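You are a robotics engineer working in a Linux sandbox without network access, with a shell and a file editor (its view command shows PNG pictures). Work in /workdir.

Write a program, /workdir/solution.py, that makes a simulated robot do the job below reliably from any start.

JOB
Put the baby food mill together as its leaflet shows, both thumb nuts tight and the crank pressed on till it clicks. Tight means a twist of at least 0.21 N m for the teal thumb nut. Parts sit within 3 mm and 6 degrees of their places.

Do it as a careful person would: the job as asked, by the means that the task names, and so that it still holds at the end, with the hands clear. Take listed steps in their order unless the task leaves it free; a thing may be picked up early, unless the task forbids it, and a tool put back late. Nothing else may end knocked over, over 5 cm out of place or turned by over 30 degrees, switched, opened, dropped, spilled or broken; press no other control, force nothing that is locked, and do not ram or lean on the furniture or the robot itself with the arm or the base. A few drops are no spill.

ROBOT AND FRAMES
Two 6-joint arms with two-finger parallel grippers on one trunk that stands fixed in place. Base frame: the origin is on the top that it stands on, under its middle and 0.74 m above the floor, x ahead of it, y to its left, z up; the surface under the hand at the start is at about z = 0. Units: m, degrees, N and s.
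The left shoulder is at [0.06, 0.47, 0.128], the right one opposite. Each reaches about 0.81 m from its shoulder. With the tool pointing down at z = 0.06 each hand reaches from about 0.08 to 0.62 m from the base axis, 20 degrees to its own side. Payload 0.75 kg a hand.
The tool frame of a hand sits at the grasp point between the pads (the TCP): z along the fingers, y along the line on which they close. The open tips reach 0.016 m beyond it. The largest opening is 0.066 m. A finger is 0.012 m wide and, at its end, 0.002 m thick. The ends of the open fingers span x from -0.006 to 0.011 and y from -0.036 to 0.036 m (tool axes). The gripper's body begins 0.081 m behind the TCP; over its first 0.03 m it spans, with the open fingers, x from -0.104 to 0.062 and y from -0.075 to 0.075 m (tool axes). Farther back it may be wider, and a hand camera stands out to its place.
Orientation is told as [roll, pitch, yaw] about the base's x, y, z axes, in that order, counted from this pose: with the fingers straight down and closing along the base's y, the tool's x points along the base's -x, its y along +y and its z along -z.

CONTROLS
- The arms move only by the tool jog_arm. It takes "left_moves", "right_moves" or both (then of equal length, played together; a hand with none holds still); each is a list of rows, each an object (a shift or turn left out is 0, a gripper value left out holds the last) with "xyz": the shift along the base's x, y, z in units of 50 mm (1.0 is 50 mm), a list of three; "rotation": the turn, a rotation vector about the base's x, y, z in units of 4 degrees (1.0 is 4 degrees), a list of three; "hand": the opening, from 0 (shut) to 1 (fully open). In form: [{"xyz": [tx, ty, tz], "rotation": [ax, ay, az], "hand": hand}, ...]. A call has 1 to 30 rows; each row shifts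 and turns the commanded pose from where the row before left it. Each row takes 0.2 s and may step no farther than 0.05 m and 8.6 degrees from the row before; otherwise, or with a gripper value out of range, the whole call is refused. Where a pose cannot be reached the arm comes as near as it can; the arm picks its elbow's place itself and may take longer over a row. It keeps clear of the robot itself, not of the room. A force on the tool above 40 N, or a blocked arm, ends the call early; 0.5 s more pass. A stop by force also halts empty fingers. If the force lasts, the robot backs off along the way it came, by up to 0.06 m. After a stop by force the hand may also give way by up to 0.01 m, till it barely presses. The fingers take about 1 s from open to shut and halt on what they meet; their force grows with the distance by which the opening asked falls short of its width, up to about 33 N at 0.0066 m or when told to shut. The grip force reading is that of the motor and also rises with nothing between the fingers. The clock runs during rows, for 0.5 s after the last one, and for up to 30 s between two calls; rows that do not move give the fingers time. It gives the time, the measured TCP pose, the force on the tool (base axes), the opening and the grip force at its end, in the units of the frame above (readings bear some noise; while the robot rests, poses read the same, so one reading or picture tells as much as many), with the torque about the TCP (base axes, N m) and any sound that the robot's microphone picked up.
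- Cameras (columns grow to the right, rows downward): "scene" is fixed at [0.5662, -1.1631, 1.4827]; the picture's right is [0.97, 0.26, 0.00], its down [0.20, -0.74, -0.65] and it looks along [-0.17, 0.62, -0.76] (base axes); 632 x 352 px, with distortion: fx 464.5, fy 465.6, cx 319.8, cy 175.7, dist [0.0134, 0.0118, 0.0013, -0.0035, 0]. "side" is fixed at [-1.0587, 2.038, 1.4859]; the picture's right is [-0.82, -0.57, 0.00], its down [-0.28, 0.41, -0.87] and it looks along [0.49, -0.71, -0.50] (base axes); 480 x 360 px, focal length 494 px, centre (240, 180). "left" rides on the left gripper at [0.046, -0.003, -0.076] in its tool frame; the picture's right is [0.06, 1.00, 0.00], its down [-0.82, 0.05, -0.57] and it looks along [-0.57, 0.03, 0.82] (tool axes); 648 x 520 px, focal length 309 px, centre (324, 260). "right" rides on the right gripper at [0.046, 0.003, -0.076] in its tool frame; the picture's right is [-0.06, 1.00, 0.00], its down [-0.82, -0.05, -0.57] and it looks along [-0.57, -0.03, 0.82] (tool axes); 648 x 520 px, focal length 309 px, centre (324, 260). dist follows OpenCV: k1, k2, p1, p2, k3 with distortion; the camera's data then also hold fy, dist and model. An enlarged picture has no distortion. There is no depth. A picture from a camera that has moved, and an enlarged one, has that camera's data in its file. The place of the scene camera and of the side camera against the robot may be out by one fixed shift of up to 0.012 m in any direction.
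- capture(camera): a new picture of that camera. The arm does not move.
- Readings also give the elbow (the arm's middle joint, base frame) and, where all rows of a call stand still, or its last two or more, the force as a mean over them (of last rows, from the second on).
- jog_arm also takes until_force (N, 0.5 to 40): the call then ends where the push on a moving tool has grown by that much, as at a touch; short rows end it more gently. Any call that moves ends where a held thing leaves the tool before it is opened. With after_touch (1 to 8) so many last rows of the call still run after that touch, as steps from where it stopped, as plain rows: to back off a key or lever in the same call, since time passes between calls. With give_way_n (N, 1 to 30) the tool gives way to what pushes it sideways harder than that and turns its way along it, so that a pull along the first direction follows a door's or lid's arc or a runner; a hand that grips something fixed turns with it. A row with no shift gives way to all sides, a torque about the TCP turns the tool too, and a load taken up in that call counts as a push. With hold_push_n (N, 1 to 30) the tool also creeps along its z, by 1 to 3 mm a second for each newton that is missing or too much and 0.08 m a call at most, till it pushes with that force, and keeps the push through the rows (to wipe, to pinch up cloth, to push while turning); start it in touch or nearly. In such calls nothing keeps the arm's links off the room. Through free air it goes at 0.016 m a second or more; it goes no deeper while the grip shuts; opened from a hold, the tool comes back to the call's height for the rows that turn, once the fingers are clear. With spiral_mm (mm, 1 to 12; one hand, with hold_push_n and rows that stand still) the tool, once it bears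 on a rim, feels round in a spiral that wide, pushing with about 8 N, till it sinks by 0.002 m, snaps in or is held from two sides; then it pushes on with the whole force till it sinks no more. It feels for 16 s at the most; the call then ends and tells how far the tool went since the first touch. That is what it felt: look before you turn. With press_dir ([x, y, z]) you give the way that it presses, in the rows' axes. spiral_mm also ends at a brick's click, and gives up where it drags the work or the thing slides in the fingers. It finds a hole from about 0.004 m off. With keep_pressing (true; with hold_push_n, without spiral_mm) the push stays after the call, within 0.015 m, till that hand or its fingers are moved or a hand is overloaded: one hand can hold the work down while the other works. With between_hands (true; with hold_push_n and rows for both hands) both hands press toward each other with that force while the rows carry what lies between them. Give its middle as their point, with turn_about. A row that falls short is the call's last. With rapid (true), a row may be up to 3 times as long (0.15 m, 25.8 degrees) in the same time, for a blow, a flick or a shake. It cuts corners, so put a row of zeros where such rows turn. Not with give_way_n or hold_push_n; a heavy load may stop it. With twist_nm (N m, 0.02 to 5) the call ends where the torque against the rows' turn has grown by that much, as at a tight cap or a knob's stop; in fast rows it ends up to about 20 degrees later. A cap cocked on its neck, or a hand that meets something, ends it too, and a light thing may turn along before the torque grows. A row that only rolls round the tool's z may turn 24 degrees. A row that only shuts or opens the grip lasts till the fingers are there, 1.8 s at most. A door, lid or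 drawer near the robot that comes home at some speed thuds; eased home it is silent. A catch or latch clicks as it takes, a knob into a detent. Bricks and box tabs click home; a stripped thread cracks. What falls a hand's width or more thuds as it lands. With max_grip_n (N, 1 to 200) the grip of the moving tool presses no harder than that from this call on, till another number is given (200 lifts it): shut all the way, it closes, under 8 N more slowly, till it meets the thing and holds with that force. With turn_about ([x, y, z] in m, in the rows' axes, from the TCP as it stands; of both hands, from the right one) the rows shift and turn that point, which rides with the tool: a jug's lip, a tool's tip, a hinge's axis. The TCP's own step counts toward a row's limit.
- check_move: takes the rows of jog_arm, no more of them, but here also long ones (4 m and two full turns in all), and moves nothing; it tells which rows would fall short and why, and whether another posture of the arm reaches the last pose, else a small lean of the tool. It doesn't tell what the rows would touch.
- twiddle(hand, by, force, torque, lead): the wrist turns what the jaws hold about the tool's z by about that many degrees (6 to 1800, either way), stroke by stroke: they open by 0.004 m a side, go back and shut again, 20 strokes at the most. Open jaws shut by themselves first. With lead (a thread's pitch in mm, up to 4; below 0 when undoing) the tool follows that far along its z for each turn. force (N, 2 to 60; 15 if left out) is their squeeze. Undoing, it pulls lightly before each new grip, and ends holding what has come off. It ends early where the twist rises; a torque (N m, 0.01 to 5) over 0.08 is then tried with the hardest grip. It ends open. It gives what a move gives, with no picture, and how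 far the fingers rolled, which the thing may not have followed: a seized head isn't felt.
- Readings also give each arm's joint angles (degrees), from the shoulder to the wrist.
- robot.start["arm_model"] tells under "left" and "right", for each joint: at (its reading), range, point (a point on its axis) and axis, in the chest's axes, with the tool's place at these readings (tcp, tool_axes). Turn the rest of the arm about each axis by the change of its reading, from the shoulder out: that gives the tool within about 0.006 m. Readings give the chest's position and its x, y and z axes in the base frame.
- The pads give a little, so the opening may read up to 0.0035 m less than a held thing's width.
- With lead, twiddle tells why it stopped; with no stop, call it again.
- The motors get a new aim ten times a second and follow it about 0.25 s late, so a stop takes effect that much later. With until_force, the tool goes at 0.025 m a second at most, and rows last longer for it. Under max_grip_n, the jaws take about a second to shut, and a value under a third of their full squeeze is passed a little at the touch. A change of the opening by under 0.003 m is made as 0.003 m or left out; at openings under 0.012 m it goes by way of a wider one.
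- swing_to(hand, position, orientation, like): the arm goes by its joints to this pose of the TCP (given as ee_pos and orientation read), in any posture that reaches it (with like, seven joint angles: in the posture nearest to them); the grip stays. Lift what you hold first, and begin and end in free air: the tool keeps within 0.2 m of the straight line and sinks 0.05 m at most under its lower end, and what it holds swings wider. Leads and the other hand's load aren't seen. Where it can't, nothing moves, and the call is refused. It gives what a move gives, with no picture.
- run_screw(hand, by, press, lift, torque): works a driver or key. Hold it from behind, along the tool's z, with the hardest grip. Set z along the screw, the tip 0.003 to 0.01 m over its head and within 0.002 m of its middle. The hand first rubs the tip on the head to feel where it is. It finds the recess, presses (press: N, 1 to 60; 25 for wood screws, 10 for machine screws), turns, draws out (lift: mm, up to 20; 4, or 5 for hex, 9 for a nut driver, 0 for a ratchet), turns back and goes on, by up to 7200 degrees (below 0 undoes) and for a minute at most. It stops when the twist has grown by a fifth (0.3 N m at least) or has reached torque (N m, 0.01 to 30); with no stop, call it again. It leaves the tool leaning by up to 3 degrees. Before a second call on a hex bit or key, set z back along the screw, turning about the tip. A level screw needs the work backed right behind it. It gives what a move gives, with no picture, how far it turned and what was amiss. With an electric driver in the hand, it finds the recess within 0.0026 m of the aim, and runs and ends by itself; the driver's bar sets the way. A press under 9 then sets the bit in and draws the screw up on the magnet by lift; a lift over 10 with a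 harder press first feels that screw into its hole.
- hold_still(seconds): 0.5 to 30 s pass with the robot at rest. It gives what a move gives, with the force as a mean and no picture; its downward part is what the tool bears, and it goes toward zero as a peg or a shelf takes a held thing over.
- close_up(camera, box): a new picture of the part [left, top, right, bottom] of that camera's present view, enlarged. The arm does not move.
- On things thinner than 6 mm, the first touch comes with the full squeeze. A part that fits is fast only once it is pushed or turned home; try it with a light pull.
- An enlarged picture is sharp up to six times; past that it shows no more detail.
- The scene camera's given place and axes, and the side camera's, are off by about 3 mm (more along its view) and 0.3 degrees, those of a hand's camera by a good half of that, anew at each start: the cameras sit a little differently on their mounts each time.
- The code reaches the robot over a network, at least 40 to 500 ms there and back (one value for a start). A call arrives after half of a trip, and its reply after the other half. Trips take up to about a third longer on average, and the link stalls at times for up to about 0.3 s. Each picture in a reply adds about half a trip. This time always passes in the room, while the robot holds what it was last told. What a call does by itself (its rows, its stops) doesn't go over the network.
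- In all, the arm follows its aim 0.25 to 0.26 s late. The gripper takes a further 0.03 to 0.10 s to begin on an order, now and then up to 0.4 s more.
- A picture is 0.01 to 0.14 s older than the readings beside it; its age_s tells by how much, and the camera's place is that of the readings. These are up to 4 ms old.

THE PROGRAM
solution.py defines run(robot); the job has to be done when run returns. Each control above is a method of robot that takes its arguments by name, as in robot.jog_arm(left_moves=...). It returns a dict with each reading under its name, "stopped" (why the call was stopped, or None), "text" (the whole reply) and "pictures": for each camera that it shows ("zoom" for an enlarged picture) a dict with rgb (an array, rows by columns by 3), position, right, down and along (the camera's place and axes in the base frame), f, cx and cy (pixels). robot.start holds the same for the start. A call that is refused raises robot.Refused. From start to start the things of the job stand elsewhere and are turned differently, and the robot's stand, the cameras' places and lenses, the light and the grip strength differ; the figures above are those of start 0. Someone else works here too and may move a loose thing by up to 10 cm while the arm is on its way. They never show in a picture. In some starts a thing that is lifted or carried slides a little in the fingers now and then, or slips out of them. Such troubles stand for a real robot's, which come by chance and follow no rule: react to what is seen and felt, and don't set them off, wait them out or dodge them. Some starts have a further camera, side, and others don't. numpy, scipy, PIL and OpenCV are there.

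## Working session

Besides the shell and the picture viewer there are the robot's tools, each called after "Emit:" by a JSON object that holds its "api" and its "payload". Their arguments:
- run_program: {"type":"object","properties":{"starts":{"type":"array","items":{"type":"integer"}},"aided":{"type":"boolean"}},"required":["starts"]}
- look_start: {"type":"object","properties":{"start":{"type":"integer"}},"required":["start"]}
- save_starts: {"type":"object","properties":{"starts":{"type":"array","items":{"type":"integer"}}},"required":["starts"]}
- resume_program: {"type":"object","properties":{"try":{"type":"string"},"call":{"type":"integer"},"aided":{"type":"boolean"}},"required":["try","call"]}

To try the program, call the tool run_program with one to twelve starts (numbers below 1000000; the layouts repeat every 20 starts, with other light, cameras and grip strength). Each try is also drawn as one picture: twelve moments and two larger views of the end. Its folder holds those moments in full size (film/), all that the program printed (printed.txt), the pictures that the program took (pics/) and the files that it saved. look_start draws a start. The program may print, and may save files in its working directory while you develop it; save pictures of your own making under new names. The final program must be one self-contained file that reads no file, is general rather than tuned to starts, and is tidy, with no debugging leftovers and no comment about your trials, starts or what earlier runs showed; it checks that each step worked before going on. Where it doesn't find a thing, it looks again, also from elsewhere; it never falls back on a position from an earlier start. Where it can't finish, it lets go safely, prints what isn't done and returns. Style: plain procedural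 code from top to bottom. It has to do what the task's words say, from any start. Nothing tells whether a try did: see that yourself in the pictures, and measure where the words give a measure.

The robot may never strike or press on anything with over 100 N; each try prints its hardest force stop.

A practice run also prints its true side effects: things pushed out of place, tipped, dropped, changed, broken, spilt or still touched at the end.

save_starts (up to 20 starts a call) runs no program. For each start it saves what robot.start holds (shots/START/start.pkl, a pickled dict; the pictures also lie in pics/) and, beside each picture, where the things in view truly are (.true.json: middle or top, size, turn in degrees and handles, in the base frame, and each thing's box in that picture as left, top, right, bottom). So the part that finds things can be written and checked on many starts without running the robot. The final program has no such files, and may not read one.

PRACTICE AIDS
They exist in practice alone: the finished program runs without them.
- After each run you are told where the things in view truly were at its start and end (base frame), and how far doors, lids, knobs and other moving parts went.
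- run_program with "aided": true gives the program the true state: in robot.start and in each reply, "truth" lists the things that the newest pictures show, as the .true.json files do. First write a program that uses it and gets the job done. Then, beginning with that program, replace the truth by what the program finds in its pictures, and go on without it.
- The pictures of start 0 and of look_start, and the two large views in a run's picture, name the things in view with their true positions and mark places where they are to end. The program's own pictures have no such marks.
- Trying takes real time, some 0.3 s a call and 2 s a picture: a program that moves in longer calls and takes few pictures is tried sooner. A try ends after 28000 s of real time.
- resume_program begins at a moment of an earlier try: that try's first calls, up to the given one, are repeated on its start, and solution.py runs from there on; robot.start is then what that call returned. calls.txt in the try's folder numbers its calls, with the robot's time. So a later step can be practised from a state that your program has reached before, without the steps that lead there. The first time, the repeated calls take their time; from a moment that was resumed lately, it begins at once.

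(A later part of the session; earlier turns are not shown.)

Emit:
{"api": "run_program", "payload": {"starts": [42,43,49,50,57,52,53,41,44,47,48,55]}}

```text
start 42: the program ran to its end; ended at 824 s after 488 calls; force stops 0; side effects: none; picture: runs/038_start42/film.png
truly, at the start (base frame, m): food mill stand middle [0.245, 0.02, 0.077], turned -90.0 degrees; green catch cup middle [0.22, 0.22, 0.028], turned -90.0 degrees; orange mill hopper middle [0.367, 0.338, 0.033], turned -85.0 degrees; sieve disc middle [0.358, -0.204, 0.013], turned 136.0 degrees; yellow mill paddle middle [0.434, -0.373, 0.038], turned -102.0 degrees; green spacer sleeve middle [0.311, -0.348, 0.017], turned 45.0 degrees; cream mill bridge middle [0.21, -0.235, 0.01], turned -90.0 degrees; teal thumb nut middle [0.073, -0.293, 0.008], turned 34.0 degrees; teal thumb nut middle [0.261, -0.315, 0.012], turned 170.0 degrees; red mill crank middle [0.21, 0.38, 0.017], turned 91.0 degrees; paddle tray middle [0.285, -0.235, 0.01], turned -90.0 degrees; food mill leaflet middle [0.546, 0.174, 0.133], turned -89.0 degrees; hopper tray middle [0.285, 0.275, 0.01], turned -90.0 degrees
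truly, at the end (base frame, m): food mill stand middle [0.101, 0.106, 0.077], turned -137.0 degrees; green catch cup middle [-0.009, 0.33, 0.027], turned -100.0 degrees; orange mill hopper middle [0.101, 0.106, 0.101], turned -137.0 degrees; sieve disc middle [0.101, 0.105, 0.088], turned 120.0 degrees; yellow mill paddle middle [0.101, 0.105, 0.121], turned -143.0 degrees; green spacer sleeve middle [0.289, 0.032, 0.036], turned 132.0 degrees; cream mill bridge middle [0.12, -0.026, 0.024], turned 107.0 degrees; teal thumb nut middle [0.073, -0.294, 0.008], turned 34.0 degrees; teal thumb nut middle [0.094, -0.279, 0.016], turned 120.0 degrees; red mill crank middle [0.219, 0.414, 0.017], turned 83.0 degrees; hopper tray middle [0.279, 0.301, 0.01], turned -98.0 degrees; food mill leaflet middle [0.547, 0.175, 0.133], turned -89.0 degrees; paddle tray middle [0.174, 0.01, 0.027], turned -3.0 degrees
Trying again: the right hand was stopped on its way.
The sleeve does not sit in its place.
Trying again: the right hand was stopped on its way.
The sleeve does not sit in its place.
Trying again: the right hand was stopped on its way.
While clearing the hands: the right arm is at the end of its reach.
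The sleeve does not sit in its place.
Trying again: the right arm is at the end of its reach.
While clearing the hands: the right hand was stopped on its way.
Trying again: the right hand was stopped on its way.
Trying again: the right hand was stopped on its way.
The sleeve does not sit in its place.
Trying again: the right hand was stopped on its way.
The sleeve does not sit in its place.
Trying again: the sleeve does not sit in the fingers as it should.
While clearing the hands: the left hand was stopped on its way.
Trying again: the sleeve is nowhere to be seen.
Giving up: the sleeve could not be put in its place. Not done: sleeve, bridge, nut, nut, crank.

start 43: the program ran to its end; ended at 1060 s after 630 calls; force stops 0; side effects: none; picture: runs/038_start43/film.png
truly, at the start (base frame, m): food mill stand middle [0.295, 0.07, 0.077], turned -90.0 degrees; green catch cup middle [0.27, 0.27, 0.028], turned -90.0 degrees; orange mill hopper middle [0.385, 0.325, 0.033], turned -90.0 degrees; sieve disc middle [0.405, -0.13, 0.013], turned -90.0 degrees; yellow mill paddle middle [0.47, -0.299, 0.038], turned 45.0 degrees; green spacer sleeve middle [0.223, -0.13, 0.016], turned -89.0 degrees; cream mill bridge middle [0.311, -0.261, 0.01], turned -18.0 degrees; teal thumb nut middle [0.301, -0.188, 0.012], turned -113.0 degrees; teal thumb nut middle [0.302, -0.359, 0.008], turned 135.0 degrees; red mill crank middle [0.253, 0.365, 0.014], turned 88.0 degrees; paddle tray middle [0.335, -0.185, 0.01], turned -90.0 degrees; hopper tray middle [0.335, 0.325, 0.01], turned -90.0 degrees; food mill leaflet middle [0.599, 0.18, 0.133], turned -93.0 degrees
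truly, at the end (base frame, m): food mill stand middle [0.295, 0.068, 0.077], turned -92.0 degrees; green catch cup middle [0.296, 0.068, 0.042], turned -92.0 degrees; orange mill hopper middle [0.295, 0.068, 0.1], turned -92.0 degrees; sieve disc middle [0.295, 0.067, 0.087], turned -81.0 degrees; yellow mill paddle middle [0.295, 0.068, 0.121], turned 89.0 degrees; green spacer sleeve middle [0.296, 0.067, 0.115], turned 174.0 degrees; cream mill bridge middle [0.296, 0.068, 0.135], turned 88.0 degrees; teal thumb nut middle [0.292, -0.004, 0.149], turned -161.0 degrees; teal thumb nut middle [0.298, 0.14, 0.149], turned -173.0 degrees; red mill crank middle [0.309, 0.076, 0.167], turned 30.0 degrees; hopper tray middle [0.335, 0.325, 0.01], turned -90.0 degrees; paddle tray middle [0.335, -0.185, 0.01], turned -90.0 degrees; food mill leaflet middle [0.599, 0.18, 0.133], turned -93.0 degrees
Trying again: the crank has left the fingers.
The mill is put together.

start 49: the program ran to its end; ended at 1004 s after 614 calls; force stops 0; side effects: none; picture: runs/038_start49/film.png
truly, at the start (base frame, m): food mill stand middle [0.295, 0.07, 0.077], turned -90.0 degrees; green catch cup middle [0.27, 0.27, 0.028], turned -90.0 degrees; orange mill hopper middle [0.385, 0.325, 0.033], turned -90.0 degrees; sieve disc middle [0.405, -0.13, 0.013], turned -90.0 degrees; yellow mill paddle middle [0.407, -0.321, 0.009], turned 79.0 degrees; green spacer sleeve middle [0.433, -0.274, 0.016], turned -55.0 degrees; cream mill bridge middle [0.26, -0.185, 0.01], turned -90.0 degrees; teal thumb nut middle [0.33, -0.185, 0.012], turned -90.0 degrees; teal thumb nut middle [0.301, -0.339, 0.008], turned -59.0 degrees; red mill crank middle [0.279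, 0.444, 0.016], turned -107.0 degrees; paddle tray middle [0.335, -0.185, 0.01], turned -90.0 degrees; food mill leaflet middle [0.577, 0.18, 0.133], turned -90.0 degrees; hopper tray middle [0.335, 0.325, 0.01], turned -90.0 degrees
truly, at the end (base frame, m): food mill stand middle [0.292, 0.069, 0.077], turned -91.0 degrees; green catch cup middle [0.291, 0.068, 0.042], turned -91.0 degrees; orange mill hopper middle [0.292, 0.069, 0.1], turned -91.0 degrees; sieve disc middle [0.293, 0.068, 0.087], turned -80.0 degrees; yellow mill paddle middle [0.293, 0.068, 0.121], turned 136.0 degrees; green spacer sleeve middle [0.293, 0.068, 0.115], turned 88.0 degrees; cream mill bridge middle [0.292, 0.069, 0.135], turned -91.0 degrees; teal thumb nut middle [0.29, -0.003, 0.149], turned -166.0 degrees; teal thumb nut middle [0.293, 0.14, 0.149], turned 1.0 degrees; red mill crank middle [0.306, 0.076, 0.167], turned 30.0 degrees; hopper tray middle [0.335, 0.325, 0.01], turned -90.0 degrees; paddle tray middle [0.335, -0.185, 0.01], turned -90.0 degrees; food mill leaflet middle [0.577, 0.18, 0.133], turned -90.0 degrees
The mill is put together.

start 50: the program ran to its end; ended at 1147 s after 610 calls; force stops 0; side effects: none; picture: runs/038_start50/film.png
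truly, at the start (base frame, m): food mill stand middle [0.245, 0.02, 0.077], turned -90.0 degrees; green catch cup middle [0.22, 0.22, 0.028], turned -90.0 degrees; orange mill hopper middle [0.335, 0.275, 0.033], turned -90.0 degrees; sieve disc middle [0.355, -0.18, 0.013], turned -90.0 degrees; yellow mill paddle middle [0.426, -0.344, 0.007], turned -31.0 degrees; green spacer sleeve middle [0.36, -0.25, 0.016], turned 38.0 degrees; cream mill bridge middle [0.21, -0.235, 0.01], turned -90.0 degrees; teal thumb nut middle [0.28, -0.383, 0.008], turned -171.0 degrees; teal thumb nut middle [0.28, -0.295, 0.012], turned -90.0 degrees; red mill crank middle [0.229, 0.435, 0.01], turned -163.0 degrees; paddle tray middle [0.285, -0.235, 0.01], turned -90.0 degrees; food mill leaflet middle [0.533, 0.149, 0.133], turned -90.0 degrees; hopper tray middle [0.285, 0.275, 0.01], turned -90.0 degrees
truly, at the end (base frame, m): food mill stand middle [0.245, 0.024, 0.077], turned -90.0 degrees; orange mill hopper middle [0.246, 0.024, 0.101], turned -90.0 degrees; sieve disc middle [0.246, 0.024, 0.087], turned -36.0 degrees; yellow mill paddle middle [0.246, 0.023, 0.121], turned 120.0 degrees; green spacer sleeve middle [0.247, 0.024, 0.115], turned 52.0 degrees; cream mill bridge middle [0.246, 0.024, 0.135], turned -90.0 degrees; teal thumb nut middle [0.244, 0.096, 0.149], turned 143.0 degrees; teal thumb nut middle [0.246, -0.048, 0.149], turned -102.0 degrees; red mill crank middle [0.235, 0.012, 0.167], turned -134.0 degrees; hopper tray middle [0.285, 0.275, 0.01], turned -90.0 degrees; paddle tray middle [0.285, -0.233, 0.01], turned -90.0 degrees; food mill leaflet middle [0.533, 0.149, 0.133], turned -90.0 degrees
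Trying again: the sieve has left the fingers.
The mill is put together.

start 57: the program ran to its end; ended at 1279 s after 672 calls; force stops 0; side effects: none; picture: runs/038_start57/film.png
truly, at the start (base frame, m): food mill stand middle [0.295, 0.07, 0.077], turned -90.0 degrees; green catch cup middle [0.27, 0.27, 0.028], turned -90.0 degrees; orange mill hopper middle [0.385, 0.325, 0.033], turned -90.0 degrees; sieve disc middle [0.429, -0.16, 0.013], turned 76.0 degrees; yellow mill paddle middle [0.497, -0.353, 0.007], turned 32.0 degrees; green spacer sleeve middle [0.386, -0.224, 0.016], turned -92.0 degrees; cream mill bridge middle [0.294, -0.276, 0.01], turned 176.0 degrees; teal thumb nut middle [0.33, -0.185, 0.012], turned -90.0 degrees; teal thumb nut middle [0.307, -0.333, 0.008], turned -63.0 degrees; red mill crank middle [0.27, 0.379, 0.027], turned -90.0 degrees; paddle tray middle [0.335, -0.185, 0.01], turned -90.0 degrees; food mill leaflet middle [0.578, 0.216, 0.133], turned -90.0 degrees; hopper tray middle [0.335, 0.325, 0.01], turned -90.0 degrees
truly, at the end (base frame, m): food mill stand middle [0.291, 0.07, 0.077], turned -91.0 degrees; green catch cup middle [0.291, 0.069, 0.042], turned -91.0 degrees; orange mill hopper middle [0.291, 0.07, 0.1], turned -92.0 degrees; sieve disc middle [0.292, 0.07, 0.087], turned 79.0 degrees; yellow mill paddle middle [0.292, 0.07, 0.121], turned -92.0 degrees; green spacer sleeve middle [0.292, 0.07, 0.115], turned 43.0 degrees; cream mill bridge middle [0.291, 0.071, 0.135], turned -91.0 degrees; teal thumb nut middle [0.289, -0.002, 0.149], turned -68.0 degrees; teal thumb nut middle [0.292, 0.142, 0.149], turned -104.0 degrees; red mill crank middle [0.291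, 0.055, 0.167], turned -91.0 degrees; hopper tray middle [0.335, 0.325, 0.01], turned -90.0 degrees; paddle tray middle [0.335, -0.185, 0.01], turned -90.0 degrees; food mill leaflet middle [0.578, 0.216, 0.133], turned -90.0 degrees
Trying again: the right hand finds no free way.
While clearing the hands: the right hand finds no free way.
Trying again: the paddle is nowhere to be seen.
While clearing the hands: the right hand finds no free way.
Trying again: the paddle is nowhere to be seen.
The mill is put together.

start 52: the program ran to its end; ended at 1125 s after 653 calls; force stops 0; side effects: none; picture: runs/038_start52/film.png
truly, at the start (base frame, m): food mill stand middle [0.295, 0.07, 0.077], turned -90.0 degrees; green catch cup middle [0.294, 0.474, 0.024], turned -10.0 degrees; orange mill hopper middle [0.385, 0.325, 0.033], turned -90.0 degrees; sieve disc middle [0.405, -0.13, 0.013], turned -90.0 degrees; yellow mill paddle middle [0.471, -0.249, 0.036], turned 7.0 degrees; green spacer sleeve middle [0.432, -0.338, 0.012], turned 152.0 degrees; cream mill bridge middle [0.26, -0.185, 0.01], turned -90.0 degrees; teal thumb nut middle [0.155, -0.175, 0.008], turned -122.0 degrees; teal thumb nut middle [0.295, -0.337, 0.008], turned -112.0 degrees; red mill crank middle [0.25, 0.385, 0.014], turned 49.0 degrees; paddle tray middle [0.335, -0.185, 0.01], turned -90.0 degrees; food mill leaflet middle [0.594, 0.187, 0.133], turned -92.0 degrees; hopper tray middle [0.335, 0.325, 0.01], turned -90.0 degrees
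truly, at the end (base frame, m): food mill stand middle [0.295, 0.068, 0.077], turned -91.0 degrees; green catch cup middle [0.295, 0.067, 0.042], turned -57.0 degrees; orange mill hopper middle [0.295, 0.068, 0.1], turned -91.0 degrees; sieve disc middle [0.295, 0.067, 0.087], turned -96.0 degrees; yellow mill paddle middle [0.295, 0.068, 0.121], turned 11.0 degrees; green spacer sleeve middle [0.295, 0.067, 0.115], turned -166.0 degrees; cream mill bridge middle [0.295, 0.068, 0.135], turned -91.0 degrees; teal thumb nut middle [0.296, 0.14, 0.149], turned -97.0 degrees; teal thumb nut middle [0.293, -0.004, 0.149], turned 177.0 degrees; red mill crank middle [0.309, 0.06, 0.167], turned -28.0 degrees; hopper tray middle [0.335, 0.325, 0.01], turned -90.0 degrees; paddle tray middle [0.335, -0.185, 0.01], turned -90.0 degrees; food mill leaflet middle [0.594, 0.187, 0.133], turned -92.0 degrees
Trying again: the cup has left the fingers.
Trying again: the nut is not where it was.
The mill is put together.

start 53: the program ran to its end; ended at 885 s after 553 calls; force stops 0; side effects: none; picture: runs/038_start53/film.png
truly, at the start (base frame, m): food mill stand middle [0.245, 0.02, 0.077], turned -90.0 degrees; green catch cup middle [0.225, 0.24, 0.028], turned -90.0 degrees; orange mill hopper middle [0.34, 0.295, 0.033], turned -90.0 degrees; sieve disc middle [0.355, -0.18, 0.013], turned -90.0 degrees; yellow mill paddle middle [0.385, -0.282, 0.042], turned 130.0 degrees; green spacer sleeve middle [0.292, -0.224, 0.016], turned 120.0 degrees; cream mill bridge middle [0.064, -0.233, 0.006], turned 76.0 degrees; teal thumb nut middle [0.242, -0.383, 0.008], turned -105.0 degrees; teal thumb nut middle [0.198, -0.251, 0.012], turned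 -134.0 degrees; red mill crank middle [0.225, 0.349, 0.027], turned -90.0 degrees; paddle tray middle [0.285, -0.235, 0.01], turned -90.0 degrees; food mill leaflet middle [0.534, 0.128, 0.133], turned -90.0 degrees; hopper tray middle [0.29, 0.295, 0.01], turned -90.0 degrees
truly, at the end (base frame, m): food mill stand middle [0.244, 0.02, 0.077], turned -90.0 degrees; green catch cup middle [0.243, 0.02, 0.042], turned -94.0 degrees; orange mill hopper middle [0.244, 0.021, 0.101], turned -90.0 degrees; sieve disc middle [0.245, 0.02, 0.087], turned -38.0 degrees; yellow mill paddle middle [0.245, 0.02, 0.121], turned 91.0 degrees; green spacer sleeve middle [0.245, 0.021, 0.115], turned 145.0 degrees; cream mill bridge middle [0.244, 0.021, 0.135], turned 90.0 degrees; teal thumb nut middle [0.244, 0.092, 0.149], turned 134.0 degrees; teal thumb nut middle [0.244, -0.052, 0.149], turned -179.0 degrees; red mill crank middle [0.245, 0.004, 0.167], turned -89.0 degrees; hopper tray middle [0.29, 0.295, 0.01], turned -90.0 degrees; paddle tray middle [0.285, -0.235, 0.01], turned -90.0 degrees; food mill leaflet middle [0.534, 0.128, 0.133], turned -90.0 degrees
The mill is put together.

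start 41: the program ran to its end; ended at 968 s after 595 calls; force stops 0; side effects: none; picture: runs/038_start41/film.png
truly, at the start (base frame, m): food mill stand middle [0.295, 0.02, 0.077], turned -90.0 degrees; green catch cup middle [0.277, 0.432, 0.024], turned -123.0 degrees; orange mill hopper middle [0.385, 0.275, 0.033], turned -90.0 degrees; sieve disc middle [0.367, -0.259, 0.013], turned -88.0 degrees; yellow mill paddle middle [0.413, -0.385, 0.038], turned -96.0 degrees; green spacer sleeve middle [0.396, -0.325, 0.016], turned -18.0 degrees; cream mill bridge middle [0.26, -0.235, 0.01], turned -90.0 degrees; teal thumb nut middle [0.106, -0.264, 0.008], turned 98.0 degrees; teal thumb nut middle [0.321, -0.37, 0.008], turned 167.0 degrees; red mill crank middle [0.22, 0.31, 0.017], turned -161.0 degrees; paddle tray middle [0.335, -0.235, 0.01], turned -90.0 degrees; hopper tray middle [0.335, 0.275, 0.01], turned -90.0 degrees; food mill leaflet middle [0.588, 0.139, 0.133], turned -88.0 degrees
truly, at the end (base frame, m): food mill stand middle [0.295, 0.018, 0.077], turned -91.0 degrees; green catch cup middle [0.296, 0.016, 0.042], turned 174.0 degrees; orange mill hopper middle [0.296, 0.017, 0.1], turned -91.0 degrees; sieve disc middle [0.296, 0.018, 0.087], turned -54.0 degrees; yellow mill paddle middle [0.296, 0.018, 0.121], turned -94.0 degrees; green spacer sleeve middle [0.295, 0.018, 0.115], turned -21.0 degrees; cream mill bridge middle [0.296, 0.018, 0.135], turned -91.0 degrees; teal thumb nut middle [0.295, -0.054, 0.149], turned 70.0 degrees; teal thumb nut middle [0.296, 0.09, 0.149], turned -34.0 degrees; red mill crank middle [0.285, 0.007, 0.167], turned -134.0 degrees; hopper tray middle [0.335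, 0.275, 0.01], turned -90.0 degrees; paddle tray middle [0.335, -0.235, 0.01], turned -90.0 degrees; food mill leaflet middle [0.588, 0.139, 0.133], turned -88.0 degrees
Trying again: the sieve has left the fingers.
Trying again: the nut is not where it was.
The mill is put together.

start 44: the program ran to its end; ended at 1154 s after 649 calls; force stops 0; side effects: none; picture: runs/038_start44/film.png
truly, at the start (base frame, m): food mill stand middle [0.295, 0.07, 0.077], turned -90.0 degrees; green catch cup middle [0.277, 0.479, 0.024], turned -114.0 degrees; orange mill hopper middle [0.385, 0.325, 0.033], turned -90.0 degrees; sieve disc middle [0.405, -0.13, 0.013], turned -90.0 degrees; yellow mill paddle middle [0.462, -0.349, 0.038], turned -69.0 degrees; green spacer sleeve middle [0.372, -0.243, 0.016], turned -74.0 degrees; cream mill bridge middle [0.26, -0.185, 0.01], turned -90.0 degrees; teal thumb nut middle [0.33, -0.185, 0.012], turned -90.0 degrees; teal thumb nut middle [0.301, -0.33, 0.008], turned 118.0 degrees; red mill crank middle [0.23, 0.371, 0.014], turned -72.0 degrees; paddle tray middle [0.335, -0.185, 0.01], turned -90.0 degrees; food mill leaflet middle [0.608, 0.194, 0.133], turned -91.0 degrees; hopper tray middle [0.335, 0.325, 0.01], turned -90.0 degrees
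truly, at the end (base frame, m): food mill stand middle [0.286, 0.069, 0.077], turned -92.0 degrees; green catch cup middle [0.286, 0.068, 0.042], turned -16.0 degrees; orange mill hopper middle [0.286, 0.069, 0.1], turned -91.0 degrees; sieve disc middle [0.286, 0.069, 0.087], turned -95.0 degrees; yellow mill paddle middle [0.286, 0.069, 0.121], turned 90.0 degrees; green spacer sleeve middle [0.286, 0.069, 0.115], turned -49.0 degrees; cream mill bridge middle [0.285, 0.069, 0.135], turned 89.0 degrees; teal thumb nut middle [0.284, -0.003, 0.149], turned 23.0 degrees; teal thumb nut middle [0.288, 0.141, 0.149], turned 111.0 degrees; red mill crank middle [0.296, 0.057, 0.167], turned -49.0 degrees; hopper tray middle [0.335, 0.327, 0.01], turned -90.0 degrees; paddle tray middle [0.335, -0.185, 0.01], turned -90.0 degrees
Trying again: the left hand was stopped on its way.
The cup does not sit in its place.
The mill is put together.

start 47: the program ran to its end; ended at 1184 s after 575 calls; force stops 0; side effects: none; picture: runs/038_start47/film.png
truly, at the start (base frame, m): food mill stand middle [0.245, 0.02, 0.077], turned -90.0 degrees; green catch cup middle [0.22, 0.22, 0.028], turned -90.0 degrees; orange mill hopper middle [0.335, 0.275, 0.033], turned -90.0 degrees; sieve disc middle [0.355, -0.18, 0.013], turned -90.0 degrees; yellow mill paddle middle [0.382, -0.314, 0.042], turned -119.0 degrees; green spacer sleeve middle [0.317, -0.289, 0.016], turned 135.0 degrees; cream mill bridge middle [0.21, -0.235, 0.01], turned -90.0 degrees; teal thumb nut middle [0.262, -0.315, 0.012], turned -44.0 degrees; red mill crank middle [0.181, 0.348, 0.014], turned -87.0 degrees; food mill leaflet middle [0.543, 0.17, 0.133], turned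 -87.0 degrees; paddle tray middle [0.285, -0.235, 0.01], turned -90.0 degrees; hopper tray middle [0.285, 0.275, 0.01], turned -90.0 degrees
truly, at the end (base frame, m): food mill stand middle [0.245, 0.02, 0.077], turned -90.0 degrees; green catch cup middle [0.245, 0.02, 0.042], turned -90.0 degrees; orange mill hopper middle [0.245, 0.021, 0.1], turned -90.0 degrees; sieve disc middle [0.245, 0.02, 0.087], turned -86.0 degrees; yellow mill paddle middle [0.245, 0.02, 0.121], turned -90.0 degrees; green spacer sleeve middle [0.245, 0.02, 0.115], turned 163.0 degrees; cream mill bridge middle [0.245, 0.02, 0.135], turned -90.0 degrees; teal thumb nut middle [0.244, -0.052, 0.149], turned -94.0 degrees; teal thumb nut middle [0.245, 0.092, 0.149], turned -5.0 degrees; red mill crank middle [0.259, 0.013, 0.167], turned -27.0 degrees; hopper tray middle [0.286, 0.276, 0.01], turned -90.0 degrees; paddle tray middle [0.285, -0.235, 0.01], turned -90.0 degrees; food mill leaflet middle [0.543, 0.17, 0.133], turned -87.0 degrees
The mill is put together.

start 48: the program ran to its end; ended at 1149 s after 663 calls; force stops 0; side effects: none; picture: runs/038_start48/film.png
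truly, at the start (base frame, m): food mill stand middle [0.295, 0.07, 0.077], turned -90.0 degrees; green catch cup middle [0.27, 0.27, 0.028], turned -90.0 degrees; orange mill hopper middle [0.385, 0.325, 0.033], turned -90.0 degrees; sieve disc middle [0.388, -0.128, 0.013], turned -171.0 degrees; yellow mill paddle middle [0.435, -0.216, 0.042], turned 125.0 degrees; green spacer sleeve middle [0.391, -0.328, 0.012], turned -159.0 degrees; cream mill bridge middle [0.26, -0.185, 0.01], turned -90.0 degrees; teal thumb nut middle [0.237, -0.331, 0.008], turned -180.0 degrees; teal thumb nut middle [0.128, -0.195, 0.008], turned 37.0 degrees; red mill crank middle [0.221, 0.449, 0.015], turned -42.0 degrees; paddle tray middle [0.335, -0.185, 0.01], turned -90.0 degrees; hopper tray middle [0.335, 0.325, 0.01], turned -90.0 degrees; food mill leaflet middle [0.59, 0.242, 0.133], turned -94.0 degrees
truly, at the end (base frame, m): food mill stand middle [0.297, 0.07, 0.077], turned -90.0 degrees; green catch cup middle [0.297, 0.068, 0.042], turned -90.0 degrees; orange mill hopper middle [0.297, 0.07, 0.1], turned -90.0 degrees; sieve disc middle [0.297, 0.071, 0.087], turned -172.0 degrees; yellow mill paddle middle [0.298, 0.071, 0.121], turned 90.0 degrees; green spacer sleeve middle [0.298, 0.071, 0.115], turned -113.0 degrees; cream mill bridge middle [0.297, 0.07, 0.135], turned -90.0 degrees; teal thumb nut middle [0.296, 0.142, 0.149], turned -130.0 degrees; teal thumb nut middle [0.297, -0.002, 0.149], turned -102.0 degrees; red mill crank middle [0.221, 0.449, 0.015], turned -42.0 degrees; hopper tray middle [0.335, 0.325, 0.01], turned -90.0 degrees; paddle tray middle [0.335, -0.185, 0.01], turned -90.0 degrees; food mill leaflet middle [0.59, 0.242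, 0.133], turned -94.0 degrees
Trying again: the fingers do not get round the crank.
Trying again: the fingers do not get round the crank.
Trying again: the fingers do not get round the crank.
Trying again: the fingers do not get round the crank.
Trying again: the fingers do not get round the crank.
Trying again: the fingers do not get round the crank.
Trying again: the fingers do not get round the crank.
Trying again: the fingers do not get round the crank.
Trying again: the fingers do not get round the crank.
Giving up: the crank could not be put in its place. Not done: crank.

start 55: the program ran to its end; ended at 875 s after 550 calls; force stops 0; side effects: none; picture: runs/038_start55/film.png
truly, at the start (base frame, m): food mill stand middle [0.245, 0.02, 0.077], turned -90.0 degrees; green catch cup middle [0.22, 0.22, 0.028], turned -90.0 degrees; orange mill hopper middle [0.364, 0.272, 0.033], turned -84.0 degrees; sieve disc middle [0.317, -0.384, 0.009], turned 75.0 degrees; yellow mill paddle middle [0.353, -0.182, 0.042], turned -8.0 degrees; green spacer sleeve middle [0.402, -0.28, 0.016], turned 117.0 degrees; cream mill bridge middle [0.21, -0.235, 0.01], turned -90.0 degrees; teal thumb nut middle [0.28, -0.235, 0.012], turned -90.0 degrees; teal thumb nut middle [0.056, -0.226, 0.008], turned -27.0 degrees; red mill crank middle [0.18, 0.313, 0.017], turned 152.0 degrees; food mill leaflet middle [0.537, 0.148, 0.133], turned -89.0 degrees; paddle tray middle [0.285, -0.235, 0.01], turned -90.0 degrees; hopper tray middle [0.285, 0.275, 0.01], turned -90.0 degrees
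truly, at the end (base frame, m): food mill stand middle [0.244, 0.019, 0.077], turned -90.0 degrees; green catch cup middle [0.245, 0.018, 0.042], turned -90.0 degrees; orange mill hopper middle [0.244, 0.019, 0.101], turned -90.0 degrees; sieve disc middle [0.245, 0.018, 0.088], turned 139.0 degrees; yellow mill paddle middle [0.245, 0.018, 0.121], turned 90.0 degrees; green spacer sleeve middle [0.245, 0.018, 0.115], turned 160.0 degrees; cream mill bridge middle [0.244, 0.019, 0.135], turned -90.0 degrees; teal thumb nut middle [0.244, -0.053, 0.149], turned -134.0 degrees; teal thumb nut middle [0.095, -0.194, 0.008], turned -64.0 degrees; red mill crank middle [0.18, 0.313, 0.017], turned 152.0 degrees; hopper tray middle [0.285, 0.275, 0.01], turned -90.0 degrees; paddle tray middle [0.285, -0.235, 0.01], turned -90.0 degrees; food mill leaflet middle [0.537, 0.148, 0.133], turned -89.0 degrees
Trying again: the right hand finds no free way.
Trying again: the right hand finds no free way.
Trying again: the right hand finds no free way.
Trying again: the right hand finds no free way.
Trying again: the right hand finds no free way.
Trying again: the right hand finds no free way.
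Trying again: the right hand finds no free way.
Trying again: the right hand finds no free way.
Trying again: the right hand finds no free way.
Giving up: the nut could not be put in its place. Not done: nut, crank.
```

```bash
cd /workdir && ls && ls src dev && wc -l src/*.py && cat dev/hook.py
```

```text
dev
pics
runs
shots
solution.py
src
start0
dev:
a1.py
base.py
brief.sh
d1.py
dv.py
e1.py
ed.py
g1.py
g2.py
g3.py
g4.py
hook.py
k1.py
k2.py
k3.py
k4.py
k5.py
kin.pkl
lg.sh
m.png
m2.png
mont.py
o1.txt
o2.txt
off.py
pv.py
q.py
q1.py
q2.py
q3.py
r1.py
r2.py
r3.py
r4.py
r5.py
s1.py
s2.py
s3.py
s4.py
t2.py
truth.py

src:
a_geom.py
b_parts.py
c_vision.py
d_arm.py
e_room.py
f_survey.py
g_plan.py
h_pick.py
i_fit.py
j_fasten.py
k_job.py
  152 src/a_geom.py
   95 src/b_parts.py
  193 src/c_vision.py
  183 src/d_arm.py
  271 src/e_room.py
  144 src/f_survey.py
  135 src/g_plan.py
  154 src/h_pick.py
  154 src/i_fit.py
  136 src/j_fasten.py
  118 src/k_job.py
 1735 total
# development wrapper: loads the sources and records views
import pickle,glob,os,time
for _f in sorted(glob.glob('/workdir/src/*.py')): exec(compile(open(_f).read(),_f,'exec'))
np.set_printoptions(precision=2,suppress=True,linewidth=170)
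def deg(s): return np.r_[s[:3]*1000,np.degrees(s[3:])]
LOG=[]; _n=[0,0]
def log(*a):
    with open('log.txt','a') as f: print(f"[c{_n[1]} v{_n[0]} t{time.process_time():.0f}]",*a,file=f)
_call=call
def call(control,**k):
    r=_call(control,**k); _n[1]+=1
    if control in('capture','close_up'): state['pic']=list(r['pictures'].values())[0]
    else:
        extra=[l for l in r['text'].split('\n') if l and not l.startswith(('left_','right_','clock','chest','head pan')) and 'allow a turn' not in l]
        if extra: log(control,*extra)
    return r
_look=look
def look(hand,*a,**k):
    v=_look(hand,*a,**k); _n[0]+=1; v['n']=_n[0]; v['rgb']=state['pic']['rgb']
    pickle.dump(dict(pic=state['pic'],extra={k:v[k] for k in('hand','q','tool','camera','n')},world=world,arms=arms,reply={k:x for k,x in state['reply'].items() if k!='pictures'}),open(f'v{_n[0]:03d}.pkl','wb'))
    return v
def _wrap(name,show):
    f=globals()[name]
    def g(*a,**k):
        try: r=f(*a,**k)
        except Trouble as e:
            if not getattr(e,'seen',0): log('!!',name,e); e.seen=1
            raise
        try: s=show(r,*a,**k)
        except Exception as e: s=('SHOWFAIL',repr(e))
        if s is not None: log(name,*s)
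        return r
    globals()[name]=g
def _rel(p): return deg(step_of(inv(world['stand'])@p)).round(1)
_glide=glide
_wrap('glide',lambda r,h,*a,**k:(h[0],deg(r).round(1),'F',np.round(state['reply'][h+'_wrist_force'])))
_wrap('grip',lambda r,h,w,*a:(h[0],w,'->',state['reply'][h+'_grip_width']*1000,state['reply'][h+'_grasp_force']))
_wrap('inspect',lambda r,t:(t['kind'],r,round(t['score'],2),(middle(t['kind'],t['pose'])*1000).round(),'up',t['pose'][2,:3]))
_wrap('sharpen',lambda r,h,t:(round(state['share'],2),(middle(t['kind'],t['pose'])*1000).round(1),t['pose'][2,:3]))
_wrap('plan_for',lambda r,t,*a,**k:(t['kind'],'DETOUR' if r[1] else 'direct',r[0] and (r[0]['hand'],round(float(r[0]['cost']),1),'w',r[0]['width'],r[0]['spread'],'tilt',round(angle(r[0]['grasp'][:3,2],-UP)),(apply(r[0]['grasp'],(PAD*MM,0,TIP*MM))*1000).round(1).tolist())))
_fit=fit
def fit(*a,**k):
    r=_fit(*a,**k); state['share']=float(r[1]); state['move']=r[0]; return r
_see=see_load
def see_load(h,v,**k):
    g=arms[h]['held']['grip']; pads=frame((PAD*MM,0,(TIP-4)*MM)); r=_see(h,v,**k)
    log('load',round(state['share'],2),'slid',deg(step_of(inv(pads)@arms[h]['held']['grip']@inv(g)@pads)).round(1),'at',_rel(r)); return r
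_wrap('see_load',lambda *a,**k:None)
_wrap('register',lambda r,v,*a:None if state['share']>0.5 and np.abs(apply(state['move'],world['stand'][:3,3])-world['stand'][:3,3]).max()<0.0008 else (v['hand'][0],round(state['share'],2),deg(step_of(inv(raised(world['stand'],0.08))@state['move']@raised(world['stand'],0.08))).round(1)))
for _k in('travel','pick','insert','find','carry_to','watch'): _wrap(_k,lambda *a,**k:None)
_drive=drive
def drive(h,path,learn=0.3):
    q0=joints(h); tr=arms[h]['trim'].copy(); r=_drive(h,path,learn)
    with open('drive.txt','a') as f: print(int(h=='right'),learn,*q0,*path[max(-4,-len(path))],*path[-1],*joints(h),*tr,file=f)
    return r
def mark(name):
    """a checkpoint for resume_program"""
    log('MARK',name); pickle.dump(dict(world=world,arms=arms,n=_n[1],name=name),open(f'mark_{name}.pkl','wb'))
def restore(robot,run,name):
    d=pickle.load(open(glob.glob(f'/workdir/runs/{run}*')[0]+f'/mark_{name}.pkl','rb')); world.update(d['world']); arms.update(d['arms']); state.update(robot=robot,reply=robot.start,watching=True,heard=''); _n[1]=d['n']
_wrap('nut_height',lambda r,*a:(round(r*1000,1),round(state['share'],2)))
_wrap('roll',lambda r,h,d,*a,**k:None if d<0 or d==6 else (round(d,1),r,np.degrees(joints(h)[5]).round(1),state['reply'][h+'_wrist_torque'][2],_rel(tool(h))[:3],state['reply'][h+'_grip_width']))
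def restore_view(robot,run,n,calls):
    d=pickle.load(open(glob.glob(f'/workdir/runs/{run}*')[0]+f'/v{n:03d}.pkl','rb')); world.update(d['world']); arms.update(d['arms']); state.update(robot=robot,reply=robot.start,watching=True,heard=''); _n[1]=calls
_wrap('sight_at_mill',lambda r,v,k,g:(k,len(v),round(r[0],2),'share',round(state['share'],2),_rel(r[1]),sits(r[1],g)))
_put=put_on
def put_on(kind,x):
    mark(kind+('2' if x<0 else '')); return _put(kind,x)
_wrap('tighten',lambda r,h,*a:(r,twist(h)))
_print=print
def print(*a,**k):
    if 'file' not in k: log('PRINT',*a)
    _print(*a,**k)
def resume(robot,run,name):
    restore(robot,run,name); state['watching']=False
    names=[k+('2' if x<0 else '') for k,x in STEPS]
    globals()['set_up']=lambda r:None; globals()['prepare']=lambda:None; del STEPS[:names.index(name)]
_run=run
def run(robot):
    import traceback
    try: _run(robot)
    except Exception as e:
        log('PRINT CRASH',repr(e),traceback.format_exc()); raise SystemExit('CRASH '+repr(e))
```

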